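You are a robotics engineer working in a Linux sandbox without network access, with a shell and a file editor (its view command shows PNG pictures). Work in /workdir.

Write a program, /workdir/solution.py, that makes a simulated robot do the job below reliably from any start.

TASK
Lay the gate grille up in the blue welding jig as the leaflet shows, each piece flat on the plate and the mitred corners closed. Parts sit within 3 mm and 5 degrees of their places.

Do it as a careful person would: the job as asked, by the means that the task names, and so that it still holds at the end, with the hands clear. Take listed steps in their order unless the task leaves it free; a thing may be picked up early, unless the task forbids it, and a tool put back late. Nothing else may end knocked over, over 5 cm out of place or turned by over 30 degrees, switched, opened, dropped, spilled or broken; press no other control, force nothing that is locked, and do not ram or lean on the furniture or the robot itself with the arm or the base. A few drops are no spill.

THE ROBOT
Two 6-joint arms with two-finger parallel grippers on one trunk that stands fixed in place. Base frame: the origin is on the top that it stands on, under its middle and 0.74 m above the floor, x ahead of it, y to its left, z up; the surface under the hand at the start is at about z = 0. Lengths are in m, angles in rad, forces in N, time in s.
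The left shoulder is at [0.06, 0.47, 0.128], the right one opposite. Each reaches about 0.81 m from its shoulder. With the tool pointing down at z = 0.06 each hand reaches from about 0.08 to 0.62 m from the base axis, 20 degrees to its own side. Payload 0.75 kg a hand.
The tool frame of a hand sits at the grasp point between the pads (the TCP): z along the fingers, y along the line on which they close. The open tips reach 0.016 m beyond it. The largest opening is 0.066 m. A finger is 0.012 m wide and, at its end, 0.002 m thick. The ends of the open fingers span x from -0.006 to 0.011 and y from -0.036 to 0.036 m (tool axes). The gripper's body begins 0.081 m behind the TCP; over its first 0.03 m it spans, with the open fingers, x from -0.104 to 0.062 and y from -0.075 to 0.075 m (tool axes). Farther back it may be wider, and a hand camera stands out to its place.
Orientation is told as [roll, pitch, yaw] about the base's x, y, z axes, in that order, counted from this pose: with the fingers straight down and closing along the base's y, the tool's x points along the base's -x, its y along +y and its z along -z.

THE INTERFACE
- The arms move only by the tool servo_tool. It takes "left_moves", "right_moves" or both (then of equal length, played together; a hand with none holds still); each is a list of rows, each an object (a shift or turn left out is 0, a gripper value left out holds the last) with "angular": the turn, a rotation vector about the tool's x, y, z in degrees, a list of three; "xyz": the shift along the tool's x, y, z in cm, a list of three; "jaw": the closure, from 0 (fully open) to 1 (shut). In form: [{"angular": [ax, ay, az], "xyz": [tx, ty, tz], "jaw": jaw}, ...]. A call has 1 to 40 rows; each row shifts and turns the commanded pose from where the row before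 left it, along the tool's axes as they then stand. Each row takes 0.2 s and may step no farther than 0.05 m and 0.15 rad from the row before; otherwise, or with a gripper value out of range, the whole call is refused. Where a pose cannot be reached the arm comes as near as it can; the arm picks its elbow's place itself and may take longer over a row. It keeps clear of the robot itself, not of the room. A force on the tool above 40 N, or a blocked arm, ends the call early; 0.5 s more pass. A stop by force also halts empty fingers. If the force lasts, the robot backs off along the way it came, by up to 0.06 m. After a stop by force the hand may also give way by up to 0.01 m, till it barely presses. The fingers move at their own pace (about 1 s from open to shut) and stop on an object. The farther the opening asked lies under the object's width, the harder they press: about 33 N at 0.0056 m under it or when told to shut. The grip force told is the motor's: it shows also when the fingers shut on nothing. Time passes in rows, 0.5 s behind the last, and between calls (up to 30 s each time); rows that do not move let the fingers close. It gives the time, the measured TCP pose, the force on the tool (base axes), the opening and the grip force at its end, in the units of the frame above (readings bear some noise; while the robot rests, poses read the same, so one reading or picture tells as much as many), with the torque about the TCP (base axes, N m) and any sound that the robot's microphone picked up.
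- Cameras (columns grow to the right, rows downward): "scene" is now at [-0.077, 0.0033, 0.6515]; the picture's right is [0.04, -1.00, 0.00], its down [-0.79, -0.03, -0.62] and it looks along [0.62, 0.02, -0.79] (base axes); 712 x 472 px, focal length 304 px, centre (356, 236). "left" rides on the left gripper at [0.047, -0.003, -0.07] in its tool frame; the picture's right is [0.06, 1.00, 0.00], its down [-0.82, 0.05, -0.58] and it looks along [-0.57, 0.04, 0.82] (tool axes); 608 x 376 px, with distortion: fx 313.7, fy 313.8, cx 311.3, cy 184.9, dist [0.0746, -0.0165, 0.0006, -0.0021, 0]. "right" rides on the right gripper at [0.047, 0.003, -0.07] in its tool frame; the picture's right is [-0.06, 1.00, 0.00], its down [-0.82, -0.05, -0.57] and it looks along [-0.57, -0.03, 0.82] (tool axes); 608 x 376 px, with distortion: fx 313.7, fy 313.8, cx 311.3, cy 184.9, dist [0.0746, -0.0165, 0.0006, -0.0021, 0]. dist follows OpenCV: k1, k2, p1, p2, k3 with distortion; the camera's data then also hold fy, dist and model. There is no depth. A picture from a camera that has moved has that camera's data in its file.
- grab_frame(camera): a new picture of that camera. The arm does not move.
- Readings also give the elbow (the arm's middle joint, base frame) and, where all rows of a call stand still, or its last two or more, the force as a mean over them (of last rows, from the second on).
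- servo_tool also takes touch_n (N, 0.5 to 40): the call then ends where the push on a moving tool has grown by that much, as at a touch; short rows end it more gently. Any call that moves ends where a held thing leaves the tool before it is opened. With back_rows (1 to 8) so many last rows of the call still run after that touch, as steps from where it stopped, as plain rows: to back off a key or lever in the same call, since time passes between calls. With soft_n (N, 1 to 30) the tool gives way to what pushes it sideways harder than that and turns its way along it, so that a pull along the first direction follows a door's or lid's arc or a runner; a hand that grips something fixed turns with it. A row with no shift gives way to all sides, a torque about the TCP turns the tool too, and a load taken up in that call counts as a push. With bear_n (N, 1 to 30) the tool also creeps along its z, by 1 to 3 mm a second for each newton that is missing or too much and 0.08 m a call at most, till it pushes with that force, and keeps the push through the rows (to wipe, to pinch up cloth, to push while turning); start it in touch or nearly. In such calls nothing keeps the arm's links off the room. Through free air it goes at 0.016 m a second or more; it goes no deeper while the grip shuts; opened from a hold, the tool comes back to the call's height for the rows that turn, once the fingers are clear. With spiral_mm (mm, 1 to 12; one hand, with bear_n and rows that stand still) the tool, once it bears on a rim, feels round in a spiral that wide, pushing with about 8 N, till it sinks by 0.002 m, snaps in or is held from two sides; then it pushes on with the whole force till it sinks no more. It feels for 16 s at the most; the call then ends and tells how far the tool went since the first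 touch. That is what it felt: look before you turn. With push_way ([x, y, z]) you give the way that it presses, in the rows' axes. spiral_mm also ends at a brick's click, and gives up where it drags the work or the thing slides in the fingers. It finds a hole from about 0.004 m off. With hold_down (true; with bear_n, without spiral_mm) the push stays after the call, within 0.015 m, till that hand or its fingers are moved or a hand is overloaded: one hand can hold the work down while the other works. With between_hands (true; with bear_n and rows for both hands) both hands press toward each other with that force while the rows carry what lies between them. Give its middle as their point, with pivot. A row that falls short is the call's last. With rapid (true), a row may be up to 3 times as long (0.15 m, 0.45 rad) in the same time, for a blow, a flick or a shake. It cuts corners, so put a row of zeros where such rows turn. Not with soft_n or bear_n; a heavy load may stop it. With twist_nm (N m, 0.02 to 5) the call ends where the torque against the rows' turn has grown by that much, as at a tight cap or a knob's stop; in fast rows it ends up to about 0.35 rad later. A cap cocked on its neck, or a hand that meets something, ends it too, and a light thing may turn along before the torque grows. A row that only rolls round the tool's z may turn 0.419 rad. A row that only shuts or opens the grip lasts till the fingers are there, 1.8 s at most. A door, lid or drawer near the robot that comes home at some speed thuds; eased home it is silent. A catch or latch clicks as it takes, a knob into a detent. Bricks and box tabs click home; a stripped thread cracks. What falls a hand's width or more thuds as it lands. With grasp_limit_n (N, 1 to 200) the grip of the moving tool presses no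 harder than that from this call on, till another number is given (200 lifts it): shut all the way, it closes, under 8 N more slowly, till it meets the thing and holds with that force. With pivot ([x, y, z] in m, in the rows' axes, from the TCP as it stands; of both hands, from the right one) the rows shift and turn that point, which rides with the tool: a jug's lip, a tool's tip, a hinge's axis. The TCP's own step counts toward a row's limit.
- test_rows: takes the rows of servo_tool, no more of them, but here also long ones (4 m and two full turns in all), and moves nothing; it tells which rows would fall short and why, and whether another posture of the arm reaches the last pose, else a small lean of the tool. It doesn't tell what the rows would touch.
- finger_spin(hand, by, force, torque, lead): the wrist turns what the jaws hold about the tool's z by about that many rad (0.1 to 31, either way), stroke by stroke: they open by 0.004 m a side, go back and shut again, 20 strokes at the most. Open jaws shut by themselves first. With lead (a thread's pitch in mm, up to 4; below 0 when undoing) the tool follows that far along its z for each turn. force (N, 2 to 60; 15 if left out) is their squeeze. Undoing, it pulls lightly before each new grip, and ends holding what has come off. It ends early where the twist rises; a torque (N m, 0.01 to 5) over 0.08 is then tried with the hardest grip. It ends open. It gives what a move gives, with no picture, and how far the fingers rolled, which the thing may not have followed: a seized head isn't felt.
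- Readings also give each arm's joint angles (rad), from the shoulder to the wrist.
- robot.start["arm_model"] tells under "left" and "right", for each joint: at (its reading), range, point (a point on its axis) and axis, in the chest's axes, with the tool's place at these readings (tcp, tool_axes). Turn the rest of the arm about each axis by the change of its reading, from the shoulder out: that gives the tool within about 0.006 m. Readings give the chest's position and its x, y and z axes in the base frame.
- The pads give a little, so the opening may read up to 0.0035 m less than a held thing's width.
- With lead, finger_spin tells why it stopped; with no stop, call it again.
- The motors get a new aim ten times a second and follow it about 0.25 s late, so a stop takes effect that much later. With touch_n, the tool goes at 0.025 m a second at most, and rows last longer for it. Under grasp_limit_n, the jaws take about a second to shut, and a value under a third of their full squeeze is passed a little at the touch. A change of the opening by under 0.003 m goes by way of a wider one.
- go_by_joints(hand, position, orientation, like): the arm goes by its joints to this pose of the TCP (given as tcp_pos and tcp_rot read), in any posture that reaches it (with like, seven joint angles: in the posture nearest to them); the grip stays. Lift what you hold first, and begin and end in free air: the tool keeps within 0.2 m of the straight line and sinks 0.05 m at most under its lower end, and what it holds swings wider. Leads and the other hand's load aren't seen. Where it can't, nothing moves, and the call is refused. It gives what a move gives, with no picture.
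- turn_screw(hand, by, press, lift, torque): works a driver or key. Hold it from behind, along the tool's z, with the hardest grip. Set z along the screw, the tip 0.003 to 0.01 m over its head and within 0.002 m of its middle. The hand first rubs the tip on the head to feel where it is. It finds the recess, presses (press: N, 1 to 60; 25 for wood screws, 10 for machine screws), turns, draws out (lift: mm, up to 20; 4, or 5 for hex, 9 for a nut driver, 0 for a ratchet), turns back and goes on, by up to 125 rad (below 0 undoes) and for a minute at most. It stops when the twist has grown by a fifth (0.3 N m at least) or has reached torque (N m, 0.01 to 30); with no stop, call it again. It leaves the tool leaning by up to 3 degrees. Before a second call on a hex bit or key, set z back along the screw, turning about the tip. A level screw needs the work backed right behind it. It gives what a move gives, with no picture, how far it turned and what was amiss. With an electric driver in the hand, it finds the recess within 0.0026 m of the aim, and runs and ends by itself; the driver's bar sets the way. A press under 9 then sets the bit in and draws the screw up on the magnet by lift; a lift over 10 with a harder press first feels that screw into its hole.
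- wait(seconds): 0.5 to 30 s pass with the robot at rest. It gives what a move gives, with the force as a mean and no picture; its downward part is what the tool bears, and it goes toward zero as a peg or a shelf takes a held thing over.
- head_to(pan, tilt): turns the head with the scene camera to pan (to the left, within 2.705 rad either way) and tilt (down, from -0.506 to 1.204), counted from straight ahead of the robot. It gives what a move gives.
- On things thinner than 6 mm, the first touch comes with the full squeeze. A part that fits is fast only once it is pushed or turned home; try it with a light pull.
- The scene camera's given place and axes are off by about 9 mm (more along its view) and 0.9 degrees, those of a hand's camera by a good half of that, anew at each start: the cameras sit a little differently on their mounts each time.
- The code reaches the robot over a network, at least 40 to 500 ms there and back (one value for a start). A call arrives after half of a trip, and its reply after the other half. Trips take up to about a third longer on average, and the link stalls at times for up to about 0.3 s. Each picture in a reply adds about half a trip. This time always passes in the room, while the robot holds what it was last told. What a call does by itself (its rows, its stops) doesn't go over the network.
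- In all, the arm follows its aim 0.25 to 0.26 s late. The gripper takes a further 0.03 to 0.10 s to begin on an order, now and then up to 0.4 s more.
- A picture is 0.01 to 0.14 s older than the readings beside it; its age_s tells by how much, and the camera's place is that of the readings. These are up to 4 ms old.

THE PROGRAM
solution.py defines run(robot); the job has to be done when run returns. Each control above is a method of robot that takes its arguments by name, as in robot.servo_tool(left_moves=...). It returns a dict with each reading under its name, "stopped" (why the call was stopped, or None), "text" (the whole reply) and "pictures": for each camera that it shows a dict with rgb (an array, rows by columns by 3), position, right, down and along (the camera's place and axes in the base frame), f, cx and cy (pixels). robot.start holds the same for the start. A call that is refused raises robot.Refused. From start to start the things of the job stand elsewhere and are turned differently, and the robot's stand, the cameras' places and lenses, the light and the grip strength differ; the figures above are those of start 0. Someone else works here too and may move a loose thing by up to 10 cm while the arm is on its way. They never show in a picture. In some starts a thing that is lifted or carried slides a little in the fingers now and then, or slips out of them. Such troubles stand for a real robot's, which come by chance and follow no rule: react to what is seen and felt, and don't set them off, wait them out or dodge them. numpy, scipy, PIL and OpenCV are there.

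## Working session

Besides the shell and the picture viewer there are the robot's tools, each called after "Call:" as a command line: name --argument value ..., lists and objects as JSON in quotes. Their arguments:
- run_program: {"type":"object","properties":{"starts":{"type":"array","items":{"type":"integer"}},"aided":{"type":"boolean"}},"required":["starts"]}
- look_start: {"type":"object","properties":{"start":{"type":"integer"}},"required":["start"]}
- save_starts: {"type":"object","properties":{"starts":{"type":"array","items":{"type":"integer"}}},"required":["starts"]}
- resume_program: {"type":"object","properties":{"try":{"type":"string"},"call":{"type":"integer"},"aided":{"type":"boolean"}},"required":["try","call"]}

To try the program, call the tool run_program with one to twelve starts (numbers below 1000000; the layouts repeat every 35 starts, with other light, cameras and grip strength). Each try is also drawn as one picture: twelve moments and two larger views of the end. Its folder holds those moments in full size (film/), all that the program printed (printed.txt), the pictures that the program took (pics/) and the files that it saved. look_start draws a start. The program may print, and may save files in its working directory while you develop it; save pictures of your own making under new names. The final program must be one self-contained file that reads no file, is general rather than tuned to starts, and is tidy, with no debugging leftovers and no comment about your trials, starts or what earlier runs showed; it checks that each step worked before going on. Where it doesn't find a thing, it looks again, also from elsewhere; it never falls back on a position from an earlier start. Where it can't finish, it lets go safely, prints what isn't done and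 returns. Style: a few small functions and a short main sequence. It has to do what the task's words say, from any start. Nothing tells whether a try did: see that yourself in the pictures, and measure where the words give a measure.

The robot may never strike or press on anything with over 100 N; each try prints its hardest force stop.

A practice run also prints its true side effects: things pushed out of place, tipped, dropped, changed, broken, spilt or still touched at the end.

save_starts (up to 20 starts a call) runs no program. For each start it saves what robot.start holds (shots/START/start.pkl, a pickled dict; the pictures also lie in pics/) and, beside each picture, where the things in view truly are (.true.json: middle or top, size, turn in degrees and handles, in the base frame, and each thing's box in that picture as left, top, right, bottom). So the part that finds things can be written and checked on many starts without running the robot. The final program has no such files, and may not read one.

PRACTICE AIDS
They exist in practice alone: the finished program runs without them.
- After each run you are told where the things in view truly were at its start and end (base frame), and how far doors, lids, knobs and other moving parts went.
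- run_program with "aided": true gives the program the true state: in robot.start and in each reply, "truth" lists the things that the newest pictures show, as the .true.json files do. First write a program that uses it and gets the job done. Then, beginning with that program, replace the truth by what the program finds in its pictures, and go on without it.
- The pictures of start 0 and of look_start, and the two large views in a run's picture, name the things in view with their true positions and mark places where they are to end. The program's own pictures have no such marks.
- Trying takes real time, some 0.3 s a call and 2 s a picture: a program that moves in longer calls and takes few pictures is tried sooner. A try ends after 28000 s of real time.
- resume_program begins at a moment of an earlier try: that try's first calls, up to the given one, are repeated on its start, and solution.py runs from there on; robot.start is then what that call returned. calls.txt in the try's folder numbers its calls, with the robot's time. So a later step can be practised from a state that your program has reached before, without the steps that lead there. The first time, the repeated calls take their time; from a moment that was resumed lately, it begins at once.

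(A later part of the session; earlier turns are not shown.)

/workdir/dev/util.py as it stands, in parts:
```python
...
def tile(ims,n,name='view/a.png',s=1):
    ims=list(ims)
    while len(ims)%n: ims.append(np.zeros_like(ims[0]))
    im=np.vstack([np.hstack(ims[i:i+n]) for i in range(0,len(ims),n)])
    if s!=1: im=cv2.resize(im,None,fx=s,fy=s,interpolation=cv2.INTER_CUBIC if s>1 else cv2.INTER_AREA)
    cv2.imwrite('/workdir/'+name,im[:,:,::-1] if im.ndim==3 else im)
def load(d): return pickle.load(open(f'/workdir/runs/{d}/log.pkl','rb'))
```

View /workdir/view/a.png

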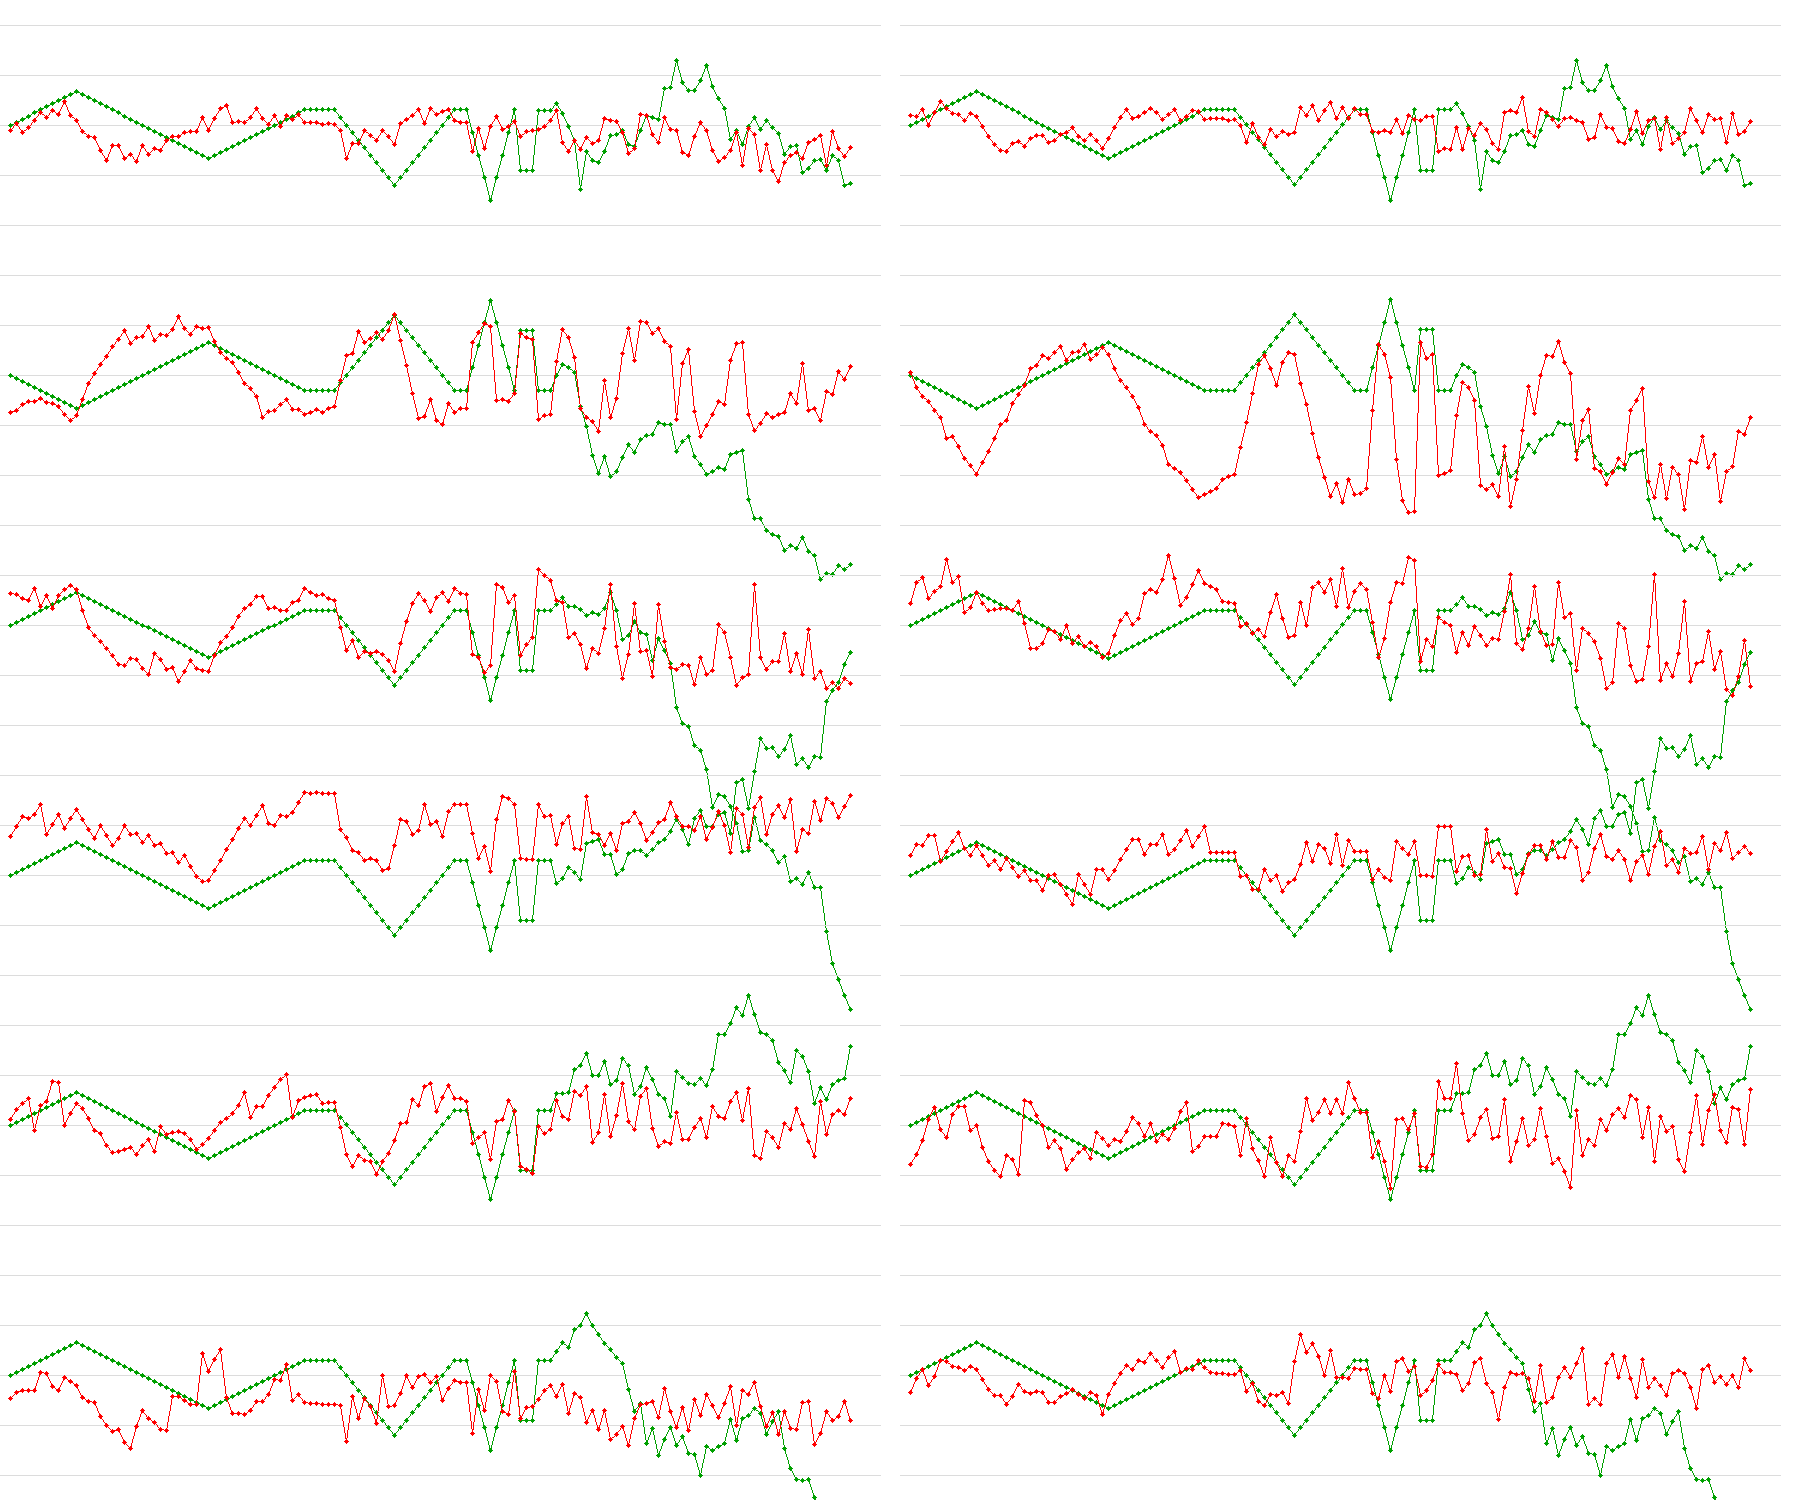

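```bash
cd /workdir; ls; ls dev runs | head -80; cat dev/base0.py; cat dev/util.py
```

```text
dev
pics
runs
shots
solution.py
start0
view
dev:
base0.py
err0.py
err1.py
fing0.py
fing1.py
fr0.py
fr1.py
jig0.py
jigposes.pkl
mounts.pkl
rect0.py
sheet.py
util.py

runs:
002_start1
004_start0
005_start0
005_start12
005_start18
005_start4
006_start36
006_start44
006_start45
006_start49
006_start50
006_start52
006_start55
006_start57
006_start61
006_start63
006_start66
006_start69
007_start105
007_start70
008_start105
008_start70
009_start70
import numpy as np, pickle, time, cv2
from scipy.spatial.transform import Rotation as Ro
np.set_printoptions(precision=4,suppress=True,linewidth=200)
R0=np.diag([-1.,1,-1])
def rv(v): return Ro.from_rotvec(v).as_matrix()
def rot(rpy): return Ro.from_euler('xyz',rpy).as_matrix()@R0
def pose(r,h): return np.array(r[h+'_tcp_pos']),rot(r[h+'_tcp_rot'])
SH={'left':np.array([.06,.47,.128]),'right':np.array([.06,-.47,.128])}
def wrap(a): return (a+np.pi)%(2*np.pi)-np.pi
def ik(h,p,R):
    d=p-.2*R[:,2]-SH[h];az=np.arctan2(d[1],d[0]);r=np.hypot(d[0],d[1]);D=np.linalg.norm(d)
    a,b=.3058,.3
    if D>.598: return None
    up=np.arctan2(r,d[2])-np.arccos((a*a+D*D-b*b)/(2*a*D))
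    fo=np.arctan2(r,d[2])+np.arccos((b*b+D*D-a*a)/(2*b*D))
    F=rv([0,0,az])@rv([0,fo,0])
    q4,q5,q6=Ro.from_matrix(F.T@R).as_euler('ZYZ')
    if q5>2.15 or abs(q6)>3 or fo-up+.196>3.0: return None
    return np.array([az,up-.196,fo-up+.196,q4,q5,q6])
def rows(p,R,p1,R1,step=.04,ang=.12):
    w=Ro.from_matrix(R.T@R1).as_rotvec()
    n=max(1,int(np.ceil(max(np.linalg.norm(p1-p)/step,np.linalg.norm(w)/ang))))
    out=[]
    for i in range(n):
        Ri=R@Ro.from_rotvec(w*i/n).as_matrix()
        out.append(dict(xyz=list(100*Ri.T@(p1-p)/n),angular=list(np.degrees(w/n))))
    return out
class Bot:
    def __init__(s,robot):
        s.r=robot;s.last=robot.start;s.log=[('start',robot.start)]
        s.cmd={h:pose(robot.start,h) for h in('left','right')}
    def go(s,h,p,R,jaw=None,hold=0,step=.04,**k):
        p=np.array(p,float)
        rs=rows(*s.cmd[h],p,R,step)+[{} for _ in range(hold)]
        if jaw is not None: rs[0]['jaw']=jaw
        r=s.r.servo_tool(**{h+'_moves':rs},**k)
        s.cmd[h]=(p,R);s.last=r;s.log.append(('go',h,p,R,r))
        if 'reach' in r['text'] or r['stopped']: print('!!',r['stopped'],[l for l in r['text'].split('\n') if 'reach' in l]); s.cmd[h]=pose(r,h)
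        return r
    def pic(s,c,tag=None):
        r=s.r.grab_frame(camera=c);s.log.append(('pic',c,tag,r['pictures'][c],s.last,r.get('truth')));return r
    def save(s): pickle.dump(s.log,open('log.pkl','wb'))
def polar(h,p,R):
    d=p-SH[h];az=np.arctan2(d[1],d[0]);L=rv([0,0,-az])@R@R0
    ax=np.cross([0,0,1],L[:,2]);t=ax/np.sinc(np.arccos(np.clip(L[2,2],-1,1))/np.pi);S=rv(-t)@L
    return np.array([az,np.hypot(d[0],d[1]),p[2],t[0],t[1],np.arctan2(S[1,0],S[0,0])])
def unpolar(h,v):
    A=rv([0,0,v[0]]);return np.r_[SH[h][:2]+A[:2,0]*v[1],v[2]],A@rv([v[3],v[4],0])@rv([0,0,v[5]])@R0
def prow(h,a,b):
    a=polar(h,*a);b=polar(h,*b)
    for n in range(1,200):
        P=[unpolar(h,a+(b-a)*i/n) for i in range(n+1)]
        rs=[(R.T@(q-p),Ro.from_matrix(R.T@Q).as_rotvec()) for (p,R),(q,Q) in zip(P,P[1:])]
        if all(np.linalg.norm(x)<.045 and np.linalg.norm(w)<.14 for x,w in rs): return [dict(xyz=list(x*100),angular=list(np.degrees(w))) for x,w in rs]
def travel(s,h,p,R,jaw=None,hold=1):
    p=np.array(p,float);rs=prow(h,s.cmd[h],(p,R))+[{} for _ in range(hold)]
    if jaw is not None: rs[0]['jaw']=jaw
    for i in range(0,len(rs),40):
        r=s.r.servo_tool(**{h+'_moves':rs[i:i+40]});s.last=r;s.cmd[h]=(p,R)
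        if 'reach' in r['text'] or r['stopped']:
            s.log.append(('short',h,p,R,r));s.cmd[h]=pose(r,h);return r
    s.log.append(('go',h,p,R,r));return r
Bot.travel=travel
def chain(h,q):
    az=q[0];A=rv([0,0,az]);U=A@rv([0,q[1]+.196,0]);F=A@rv([0,q[1]+q[2],0]);G=F@rv([0,0,q[3]]);W=G@rv([0,q[4],0]);S=SH[h];E=S+.3058*U[:,2];P=E+.3*F[:,2]
    return np.array([A[:,2],A[:,1],A[:,1],F[:,2],G[:,1],W[:,2]]),np.array([S,S,E,P,P,P])
def jac(h,p,R):
    ax,pt=chain(h,ik(h,p,R));return np.c_[np.cross(ax,p-pt),ax].T
def fk(h,q):
    A=rv([0,0,q[0]]);U=A@rv([0,q[1]+.196,0]);F=A@rv([0,q[1]+q[2],0]);R=F@Ro.from_euler('ZYZ',q[3:]).as_matrix()
    return SH[h]+.3058*U[:,2]+.3*F[:,2]+.2*R[:,2],R
import pickle,cv2,numpy as np
def tile(ims,n,name='view/a.png',s=1):
    ims=list(ims)
    while len(ims)%n: ims.append(np.zeros_like(ims[0]))
    im=np.vstack([np.hstack(ims[i:i+n]) for i in range(0,len(ims),n)])
    if s!=1: im=cv2.resize(im,None,fx=s,fy=s,interpolation=cv2.INTER_CUBIC if s>1 else cv2.INTER_AREA)
    cv2.imwrite('/workdir/'+name,im[:,:,::-1] if im.ndim==3 else im)
def load(d): return pickle.load(open(f'/workdir/runs/{d}/log.pkl','rb'))
```

```bash
cd /workdir; cat dev/fing1.py; cat dev/jig0.py; cat dev/err1.py; cat dev/rect0.py
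```

```text
from util import *
from base0 import *
from scipy.optimize import least_squares
from scipy.ndimage import map_coordinates
def frame(R,p):
    T=np.eye(4);T[:3,:3]=R;T[:3,3]=p;return T
def campose(p):
    R=np.array([p['right'],p['down'],p['along']]).T
    return frame(Ro.from_matrix(R).as_matrix(),p['position'])
def toolpose(r,h): q,R=pose(r,h);return frame(R,q)
def proj(p,X):
    x=X[...,0]/X[...,2];y=X[...,1]/X[...,2]
    k1,k2,p1,p2,k3=p.get('dist',np.zeros(5));r=x*x+y*y;s=1+k1*r+k2*r*r
    return np.stack([p['f']*(x*s+2*p1*x*y+p2*(r+2*x*x))+p['cx'],p.get('fy',p['f'])*(y*s+p1*(r+2*y*y)+2*p2*x*y)+p['cy']],-1)
def ap(T,P): return P@T[:3,:3].T+T[:3,3]
def tw(v): return frame(rv(v[3:]),v[:3])
inv=np.linalg.inv
if __name__=='__main__':
  D=[];mounts={}
  for d in['005_start0','005_start4','005_start12','005_start18']:
    for l in load(d):
        if l[0]=='pic' and l[2]=='fing' and l[4][l[1]+'_opening']>.005:
            M=inv(toolpose(l[4],l[1]))@campose(l[3]);mounts.setdefault((d,l[1]),M)
            D.append((list(mounts).index((d,l[1])),l[3],l[4][l[1]+'_opening'],cv2.GaussianBlur(l[3]['rgb'].astype(np.float32).mean(2),(0,0),.7)))
  Ms=list(mounts.values())
  g0=np.array([[.02,.012,-.015],[.006,.002,.016],[.006,0,.016],[-.006,0,.016],[-.02,.001,-.025]])
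  def pts(g,o):
    P=[];T=[]
    for s in(1,-1):
        G=(g+[0,o/2,0])*[1,s,1]
        for a,b,n in((0,1,12),(2,3,6),(3,4,12)):
            t=np.linspace(.15,.85,n)[:,None];P.append(G[a]+t*(G[b]-G[a]));T.append(np.tile(G[b]-G[a],(n,1)))
    return np.vstack(P),np.vstack(T)
  x=np.zeros(15+6*len(Ms))
  def uvn(x,d):
    i,p,o,im=d;P,T=pts(g0+x[:15].reshape(5,3),o);C=inv(Ms[i]@tw(x[15+6*i:21+6*i]))
    u=proj(p,ap(C,P));t=proj(p,ap(C,P+.01*T))-u;t/=np.linalg.norm(t,axis=1)[:,None]
    n=np.c_[t[:,1],-t[:,0]];n[:30]*=-1
    return u,n
  for L in(60,40,25,15,8,4,4):
    obs=[]
    for d in D:
        u,n=uvn(x,d);s=np.arange(-L,L+.01,.25);q=u[:,None]+s[:,None]*n[:,None]
        pr=map_coordinates(d[3],[q[...,1],q[...,0]],order=1,mode='nearest');g=pr[:,8:]-pr[:,:-8]
        k=g.argmax(1);w=np.maximum(g-.7*g.max(1)[:,None],0)*(abs(np.arange(g.shape[1])-k[:,None])<10)+1e-9
        off=(w*s[4:-4]).sum(1)/w.sum(1)
        obs.append((u+off[:,None]*n,n,g.max(1)>15))
    def res(x):
        r=[((uvn(x,d)[0]-o[0])*o[1]).sum(1)*o[2] for d,o in zip(D,obs)]
        pr=(x[15:].reshape(-1,6)/[.003,.003,.003,.005,.005,.005]).ravel()*.3
        return np.concatenate(r+[pr,x[:15]/np.array([.01,.01,.00001,.003,.003,.0001,.003,.003,.0001,.003,.003,.0001,.01,.01,.00001])*.3,[(x[3]-x[6])/1e-4]])
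    o=least_squares(res,x,loss='soft_l1',f_scale=max(.5,L/10),x_scale=.001,max_nfev=15);x=o.x;print(L,np.median(abs(o.fun)),np.percentile(abs(o.fun),95))
  print((g0+x[:15].reshape(5,3))*1000)
  for i,k in enumerate(mounts): print(k,x[15+6*i:18+6*i]*1000,np.degrees(x[18+6*i:21+6*i]),Ms[i][:3,3]*1000,(Ms[i]@tw(x[15+6*i:21+6*i]))[:3,3]*1000)
  pickle.dump({k:Ms[i]@tw(x[15+6*i:21+6*i]) for i,k in enumerate(mounts)},open('mounts.pkl','wb'))
from fing1 import *
from scipy.spatial import ConvexHull
def ngon(r,n,z,c=(0,0)):
    a=np.arange(n)*2*np.pi/n;return np.c_[c[0]+r*np.cos(a),c[1]+r*np.sin(a),np.full(n,z)]
def box(xs,ys,zs): return np.array([[x,y,z] for x in xs for y in ys for z in zs],float)
names='pt rx ry rb rt hb ht db dt sx sy sl sw sh sc sv ex ey px py'.split()
G0=np.array([10,72.2,27.6,24,22.3,3,6,23,20.1,120.7,76.5,11,12,24,3,3.5,53.5,95.6,135,95.])
def solids(G):
    pt,rx,ry,rb,rt,hb,ht,db,dt,sx,sy,sl,sw,sh,sc,sv,ex,ey,px,py=G
    S=[box((-px,px),(-py,py),(0,pt))]
    for j in(1,-1):
        S.append(np.vstack([ngon(r,4,pt+z,(0,j*ry)) for r,z in((db,0),(db,hb),(dt,ht))]))
        for i in(1,-1):
            S.append(np.vstack([ngon(r,32,pt+z,(i*rx,j*ry)) for r,z in((rb,0),(rb,hb),(rt,ht))]))
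            pr=[(0,pt),(0,sh-sv),(sc,sh),(sw,sh),(sw,pt)]
            S.append(np.array([[i*(sx+d),j*ex+e,z] for d,z in pr for e in(-sl,sl)]))
            S.append(np.array([[i*ey+e,j*(sy+d),z] for d,z in pr for e in(-sl,sl)]))
    return [s/1000 for s in S]
def build(G):
    S=solids(G);E=[];off=0;H=[]
    for k,V in enumerate(S):
        h=ConvexHull(V);H.append(np.unique(h.equations.round(6),axis=0))
        for f,(tri,nb) in enumerate(zip(h.simplices,h.neighbors)):
            for m,g in enumerate(nb):
                if g>f and h.equations[f,:3]@h.equations[g,:3]<.95:
                    a,b=np.delete(tri,m);L=np.linalg.norm(V[a]-V[b]);n=int(round(L/.004))
                    if L<.004: continue
                    for t in(np.arange(n)+.5)/n: E.append((off+a,off+b,t,k,*h.equations[f,:3],*h.equations[g,:3]))
        off+=len(V)
    return np.array(E),H
def points(G,E):
    V=np.vstack(solids(G));a=V[E[:,0].astype(int)];b=V[E[:,1].astype(int)]
    return a+E[:,2:3]*(b-a),(b-a)/np.linalg.norm(b-a,axis=1)[:,None]
def hidden(H,P,eye):
    out=np.zeros(len(P),bool)
    for q in H:
        a=P@q[:,:3].T+q[:,3]+.0002;b=(eye-P)@q[:,:3].T;t=-a/np.where(abs(b)<1e-12,1e-12,b)
        out|=np.maximum(np.where(b<0,t,-9).max(1),0)<np.where(b>=0,t,9).min(1)
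    return out
FG=np.array([[13.3,15.4,-15],[7.1,1.8,16],[7.1,0,16],[-2.7,0,16],[-17.6,4.1,-25]])/1000
def fmask(p,M,o):
    m=np.zeros(p['rgb'].shape[:2],np.uint8);q={k:v for k,v in p.items() if k!='dist'}
    g=FG.copy();g[0]+=(g[0]-g[1])*.4;g[4]+=(g[4]-g[3])*.7
    for s in(1,-1): cv2.fillPoly(m,[proj(q,ap(inv(M),(g+[0,o/2,0])*[1,s,1])).astype(np.int32)],1)
    m[:2]=m[-2:]=1;m[:,:2]=m[:,-2:]=1
    return cv2.dilate(m,np.ones((15,15)))
def measure(d,C,G,E,H,L,blue):
    p=d['p'];P,T=points(G,E);eye=C[:3,3];f1=((eye-P)*E[:,4:7]).sum(1)>0;f2=((eye-P)*E[:,7:10]).sum(1)>0
    X=ap(inv(C),P);u=proj(p,X);ok=(f1!=f2 if blue else f1|f2)&(X[:,2]>.02)&(u[:,0]>0)&(u[:,0]<607)&(u[:,1]>0)&(u[:,1]<375)&(np.hypot(X[:,0],X[:,1])<1.3*X[:,2])
    i=np.flatnonzero(ok);i=i[d['mask'][u[i,1].astype(int),u[i,0].astype(int)]==0];i=i[~hidden(H,P[i],eye)]
    u=u[i];t=proj(p,ap(inv(C),P[i]+1e-4*T[i]))-u;t/=np.linalg.norm(t,axis=1)[:,None];n=np.c_[t[:,1],-t[:,0]]
    o=proj(p,ap(inv(C),P[i]+1e-4*(E[i,4:7]+E[i,7:10])))-u;n*=(np.sign((o*n).sum(1))*np.where(E[i,3]==0,-1,1))[:,None]
    s=np.arange(-L-1,L+1.01,.25);pr=0
    for e in(-1.5,0,1.5):
        q=(u[:,None]+s[:,None]*n[:,None]+e*t[:,None]).astype(np.float32);pr=pr+cv2.remap(d['im'],q[...,0],q[...,1],cv2.INTER_LINEAR,borderMode=cv2.BORDER_REPLICATE)/3
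    if blue: pr=np.log((pr[...,2]+15)/(pr[...,0]+15))*100;g=pr[:,8:]-pr[:,:-8]
    else: g=np.linalg.norm(pr[:,8:]-pr[:,:-8],axis=2)
    s=s[4:-4];k=(g*np.exp(-.5*(s/L)**2)).argmax(1);gm=g[np.arange(len(k)),k]
    w=np.maximum(g-.8*gm[:,None],0)*(abs(np.arange(g.shape[1])-k[:,None])<8)+1e-9
    good=(gm>6)&(k>0)&(k<len(s)-1)
    return i[good],(u+((w*s).sum(1)/w.sum(1))[:,None]*n)[good],n[good]
if __name__=='__main__':
    mounts=pickle.load(open('mounts.pkl','rb'));J=frame(rv([0,0,-np.pi/2]),[.335,.01,0]);D=[]
    for r in['005_start0','005_start4','005_start12','005_start18']:
        for l in load(r):
            if l[0]=='pic' and l[2]=='jig':
                h=l[1];M=mounts[r,h];D.append(dict(run=r,h=h,p=l[3],read=l[4],M=M,mask=fmask(l[3],M,.066),im=cv2.GaussianBlur(l[3]['rgb'].astype(np.float32),(0,0),.6),C=inv(J)@toolpose(l[4],h)@M))
    G=G0.copy();E,H=build(G)
    def fit(d,Ls):
        P,_=points(G,E)
        for L,blue in Ls:
            i,u,n=measure(d,d['C'],G,E,H,L,blue)
            o=least_squares(lambda x:np.r_[((proj(d['p'],ap(inv(d['C']@tw(x)),P[i]))-u)*n).sum(1),x*L*np.array([100,100,100,5,5,5])],np.zeros(6),loss='cauchy',f_scale=L/4,x_scale=.01,max_nfev=10)
            d['C']=d['C']@tw(o.x);d['q']=(abs(o.fun)<1).mean()
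    for d in D: fit(d,[(40,1),(30,1),(20,1),(12,1),(8,1),(5,1)])
    for it in range(9):
        L=(3,3,2,2,2,1.5,1.5,1.5,1.5)[it];A=np.zeros((len(G),len(G)));B=np.zeros(len(G));P,_=points(G,E);dP=[points(G+.01*e,E)[0] for e in np.eye(len(G))];rr=[];keep=[]
        for d in D:
            if d['q']<.4: continue
            i,u,n=measure(d,d['C'],G,E,H,L,0);f=lambda C,P:((proj(d['p'],ap(inv(C),P[i]))-u)*n).sum(1)
            r=f(d['C'],P);w=1/(1+(r/(L/4))**2);Jc=np.array([(f(d['C']@tw(1e-5*e),P)-r)/1e-5 for e in np.eye(6)]).T;Jg=np.array([(f(d['C'],Q)-r)/.01 for Q in dP]).T
            K=inv(Jc.T*w@Jc)@(Jc.T*w);Jr=Jg-Jc@K@Jg;A+=Jr.T*w@Jr;B+=Jr.T*w@r;rr.append(r);keep.append((d,K,r,Jg))
        pri=np.ones(len(G));pri[-2:]=1e6;pri[13]=1e6
        dg=-np.linalg.solve(A+np.diag(pri),B);G+=dg
        for d,K,r,Jg in keep: d['C']=d['C']@tw(-K@(r+Jg@dg))
        E,H=build(G);print(len(rr),np.median(abs(np.concatenate(rr))).round(3),' '.join('%s=%.1f'%a for a in zip(names,G)))
        if it in(2,5):
            for d in D: fit(d,[(8,1),(4,1),(2.5,0)])
    pickle.dump([{k:d[k] for k in('run','h','read','M','C','q')} for d in D],open('jigposes.pkl','wb'))
    ims=[]
    for d in D[30:60:5]:
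        im=cv2.resize(d['p']['rgb'],None,fx=2,fy=2);i,u,n=measure(d,d['C'],G,E,H,2,0)
        for q in proj(d['p'],ap(inv(d['C']),points(G,E)[0][i])): cv2.circle(im,tuple((q*2+.5).round().astype(int)),1,(255,0,0),-1)
        ims.append(im)
    tile(ims[:4],2,s=.7);print(np.round([d['q'] for d in D],2))
from fing1 import *
np.set_printoptions(precision=2)
D=pickle.load(open('jigposes.pkl','rb'));J=frame(rv([0,0,-np.pi/2]),[.335,.01,0])
def chain(h,q):
    az=q[0];A=rv([0,0,az]);U=A@rv([0,q[1]+.196,0]);F=A@rv([0,q[1]+q[2],0]);G=F@rv([0,0,q[3]]);W=G@rv([0,q[4],0]);S=SH[h];E=S+.3058*U[:,2];P=E+.3*F[:,2]
    return np.array([A[:,2],A[:,1],A[:,1],F[:,2],G[:,1],W[:,2]]),np.array([S,S,E,P,P,P])
def jac(h,T):
    q=ik(h,T[:3,3],T[:3,:3])
    if q is None: return None
    ax,pt=chain(h,q);return np.c_[np.cross(ax,T[:3,3]-pt),ax].T
cmds={}
for r in set(d['run'] for d in D):
    for l in load(r):
        if l[0]=='go': cmds[r,l[4]['clock']]=l[2:4]
for mode in range(5):
  print('mode',mode);allr=[]
  for key in sorted(set((d['run'],d['h']) for d in D)):
    A=[];b=[]
    for d in D:
        if (d['run'],d['h'])!=key: continue
        h=d['h'];T=J@d['C']@inv(d['M']);R=toolpose(d['read'],h);Jq=jac(h,R)
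        if Jq is None: continue
        cols=[Jq,np.r_[R[:3,:3],np.zeros((3,3))],np.r_[np.zeros((3,2)),R[:3,:2]]]
        if mode in(1,4): cols+=[Jq[:,1:3]*-Jq[2,1:3]]
        if mode in(2,4): cols+=[np.eye(6)[:,:3],np.c_[np.cross(np.eye(3)[:2],R[:3,3]-SH[h]),np.eye(3)[:2]].T]
        if mode in(3,4): cols+=[Jq*np.tanh((ik(h,*cmds[d['run'],d['read']['clock']])-ik(h,R[:3,3],R[:3,:3]))/.002)]
        W=np.array([1000]*3+[200]*3)
        A.append(np.hstack(cols)*W[:,None]);b.append(np.r_[T[:3,3]-R[:3,3],Ro.from_matrix(T[:3,:3]@R[:3,:3].T).as_rotvec()]*W)
    A=np.vstack(A);b=np.concatenate(b);x=np.linalg.solve(A.T@A+np.eye(A.shape[1])*30,A.T@b);r=(A@x-b).reshape(-1,6);allr.append(r)
    if mode<4: print(key[0][9:],key[1][0],np.degrees(x[:6]),x[6:9]*1000,np.degrees(x[9:11]),x[11:]*1000)
  print(np.vstack(allr).std(0)*[1,1,1,.286,.286,.286])
from fing1 import *
ims=[]
for s in(49,50,55,36):
    p=[l[3] for l in load('006_start%d'%s) if l[0]=='pic' and l[2]=='survey'][0]
    x,y=np.meshgrid(np.arange(.8,-.1,-.002),np.arange(.8,-.8,-.002),indexing='ij')
    u=proj(p,ap(inv(campose(p)),np.stack([x,y,0*x],-1))).astype(np.float32)
    im=cv2.remap(p['rgb'],u[...,0],u[...,1],cv2.INTER_CUBIC)
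    f=np.log(cv2.GaussianBlur(im.astype(np.float32),(0,0),1)+4);c=f[...,0]-f[...,2]
    c8=np.clip(c*200+60,0,255).astype(np.uint8);g=cv2.medianBlur(c8,51).astype(float)-c8
    for k in range(0,450,50): im[k,::4]=(255,0,0)
    for k in range(0,800,50): im[::4,k]=(255,0,0)
    ims+=[im,np.repeat(np.clip(128+g*2,0,255).astype(np.uint8)[...,None],3,2)]
tile(ims,2)
```

View /workdir/start0/pics/000_scene.png

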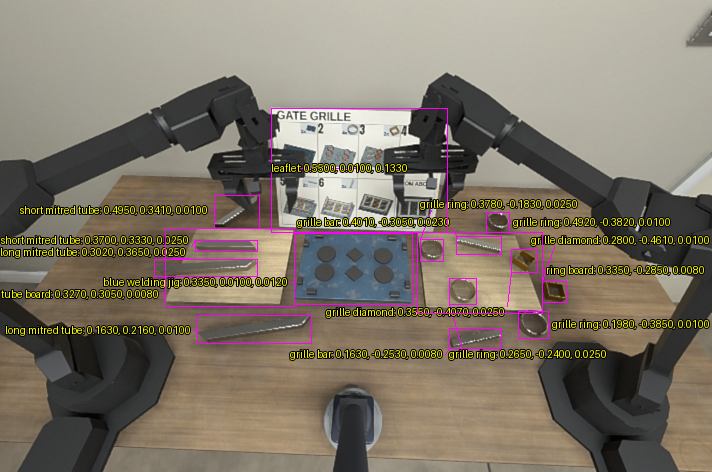

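```bash
cd /workdir/dev; cat > t1.py <<'E'
from util import *
ims=[]
for s in (36,44,45,49,50,52):
    L=load('006_start%d'%s)
    ims.append([l[3]['rgb'] for l in L if l[0]=='pic' and l[2]=='survey'][0])
tile(ims,2,'view/a.png',1.3)
L=load('006_start44')
print([ (l[1],l[2] if isinstance(l[2],str) else (l[2][0],l[2][1]['name'])) for l in L if l[0]=='pic'])
tile([l[3]['rgb'] for l in L if l[0]=='pic' and not isinstance(l[2],str)][:12],3,'view/b.png')
for l in L:
    if l[0]=='pic' and l[2]=='survey':
        print(l[5]);print({k:v for k,v in l[3].items() if k!='rgb'});print(l[4].keys());print(l[4]['text']);break
E
python3 t1.py
```

```text
[('scene', 'survey'), ('right', 'fing'), ('left', 'fing'), ('scene', 'survey'), ('scene', 'survey'), ('right', 'jig'), ('right', 'jig'), ('right', ('high', 'grille ring')), ('right', ('low', 'grille ring')), ('right', ('high', 'grille ring')), ('right', ('low', 'grille ring')), ('right', ('high', 'grille ring')), ('right', ('low', 'grille ring')), ('right', ('high', 'grille ring')), ('right', ('low', 'grille ring')), ('right', ('high', 'grille diamond')), ('right', ('low', 'grille diamond')), ('right', ('high', 'grille diamond')), ('right', ('low', 'grille diamond')), ('right', ('high', 'grille bar')), ('right', ('low', 'grille bar')), ('right', ('high', 'grille bar')), ('right', ('low', 'grille bar')), ('left', 'jig'), ('left', 'jig'), ('left', ('high', 'long mitred tube')), ('left', ('low', 'long mitred tube')), ('left', ('high', 'long mitred tube')), ('left', ('low', 'long mitred tube')), ('left', ('high', 'short mitred tube')), ('left', ('low', 'short mitred tube')), ('left', ('high', 'short mitred tube')), ('left', ('low', 'short mitred tube'))]
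[{'name': 'blue welding jig', 'centre': [0.273, 0.001, 0.012], 'size': [0.27, 0.19, 0.024], 'yaw': -5.0, 'tilt': 0, 'foot_top_z': [0.0, 0.024]}, {'name': 'grille ring', 'centre': [0.174, -0.222, 0.01], 'size': [0.054, 0.054, 0.02], 'yaw': -165.0, 'tilt': 0, 'foot_top_z': [0.0, 0.02]}, {'name': 'grille ring', 'centre': [0.283, -0.47, 0.01], 'size': [0.054, 0.054, 0.02], 'yaw': 44.0, 'tilt': 0, 'foot_top_z': [0.0, 0.02]}, {'name': 'grille ring', 'centre': [0.259, -0.252, 0.025], 'size': [0.054, 0.054, 0.02], 'yaw': -110.0, 'tilt': 0, 'foot_top_z': [0.015, 0.035]}, {'name': 'grille ring', 'centre': [0.338, -0.371, 0.025], 'size': [0.054, 0.054, 0.02], 'yaw': -112.0, 'tilt': 0, 'foot_top_z': [0.015, 0.035]}, {'name': 'grille diamond', 'centre': [0.202, -0.341, 0.01], 'size': [0.038, 0.038, 0.02], 'yaw': 11.0, 'tilt': 0, 'foot_top_z': [0.0, 0.02]}, {'name': 'grille diamond', 'centre': [0.414, -0.438, 0.018], 'size': [0.038, 0.038, 0.02], 'yaw': -127.0, 'tilt': 21, 'foot_top_z': [0.0, 0.036]}, {'name': 'grille bar', 'centre': [0.51, -0.399, 0.008], 'size': [0.109, 0.016, 0.016], 'yaw': 6.0, 'tilt': 0, 'foot_top_z': [0.0, 0.016]}, {'name': 'grille bar', 'centre': [0.423, -0.322, 0.023], 'size': [0.109, 0.016, 0.016], 'yaw': -93.0, 'tilt': 0, 'foot_top_z': [0.015, 0.031]}, {'name': 'long mitred tube', 'centre': [0.162, 0.274, 0.01], 'size': [0.238, 0.02, 0.02], 'yaw': -67.0, 'tilt': 0, 'foot_top_z': [0.0, 0.02]}, {'name': 'long mitred tube', 'centre': [0.308, 0.305, 0.025], 'size': [0.238, 0.02, 0.02], 'yaw': -90.0, 'tilt': 0, 'foot_top_z': [0.015, 0.035]}, {'name': 'short mitred tube', 'centre': [0.362, 0.305, 0.025], 'size': [0.15, 0.02, 0.02], 'yaw': -90.0, 'tilt': 0, 'foot_top_z': [0.015, 0.035]}, {'name': 'short mitred tube', 'centre': [0.459, 0.306, 0.01], 'size': [0.15, 0.02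, 0.02], 'yaw': -86.0, 'tilt': 90, 'foot_top_z': [0.0, 0.02]}]
{'position': array([-0.0872,  0.    ,  0.6402]), 'right': array([ 2.e-04, -1.e+00,  0.e+00]), 'down': array([-8.675e-01, -1.000e-04, -4.974e-01]), 'along': array([ 4.974e-01,  1.000e-04, -8.675e-01]), 'f': 368.6, 'cx': 356.0, 'cy': 236.0, 'age_s': 0.041}
dict_keys(['stopped', 'text', 'clock', 'left_tcp_pos', 'left_tcp_rot', 'left_contact_force', 'left_torque', 'left_opening', 'left_grip_force', 'left_joint angles', 'left_elbow', 'right_tcp_pos', 'right_tcp_rot', 'right_contact_force', 'right_torque', 'right_opening', 'right_grip_force', 'right_joint angles', 'right_elbow', "left joints allow a turn about the tool's z of", 'chest position', 'chest axes', 'head pan, tilt', 'truth', 'pictures'])
clock: 10.1
left_tcp_pos: [0.1885, 0.7224, 0.2715]
left_tcp_rot: [-0.021, 0.021, 1.101]
left_contact_force: [1.5, 2.1, 0.8]
left_torque: [0.06, -0.05, 0.0]
left_opening: 0.066
left_grip_force: 0.1
left_joint angles: [-1.114, -0.229, 0.0, 1.674, 0.021, 1.719, -0.01]
left_elbow: [0.0559, 0.4609, 0.434]
right_tcp_pos: [0.1889, -0.7193, 0.27]
right_tcp_rot: [0.016, 0.028, -1.101]
right_contact_force: [0.8, -1.3, 1.1]
right_torque: [0.04, 0.0, -0.01]
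right_opening: 0.066
right_grip_force: 0.0
right_joint angles: [-1.105, -0.234, 0.0, 1.684, 0.016, 1.719, -0.003]
right_elbow: [0.055, -0.4601, 0.434]
left joints allow a turn about the tool's z of: [2.967, -2.967]
chest position: [0.0002, 0.0, 0.128]
chest axes: [[1.0, 0.0, 0.0], [0.0, 1.0, 0.0], [0.0, 0.0, 1.0]]
head pan, tilt: [-0.124, 1.061]
```

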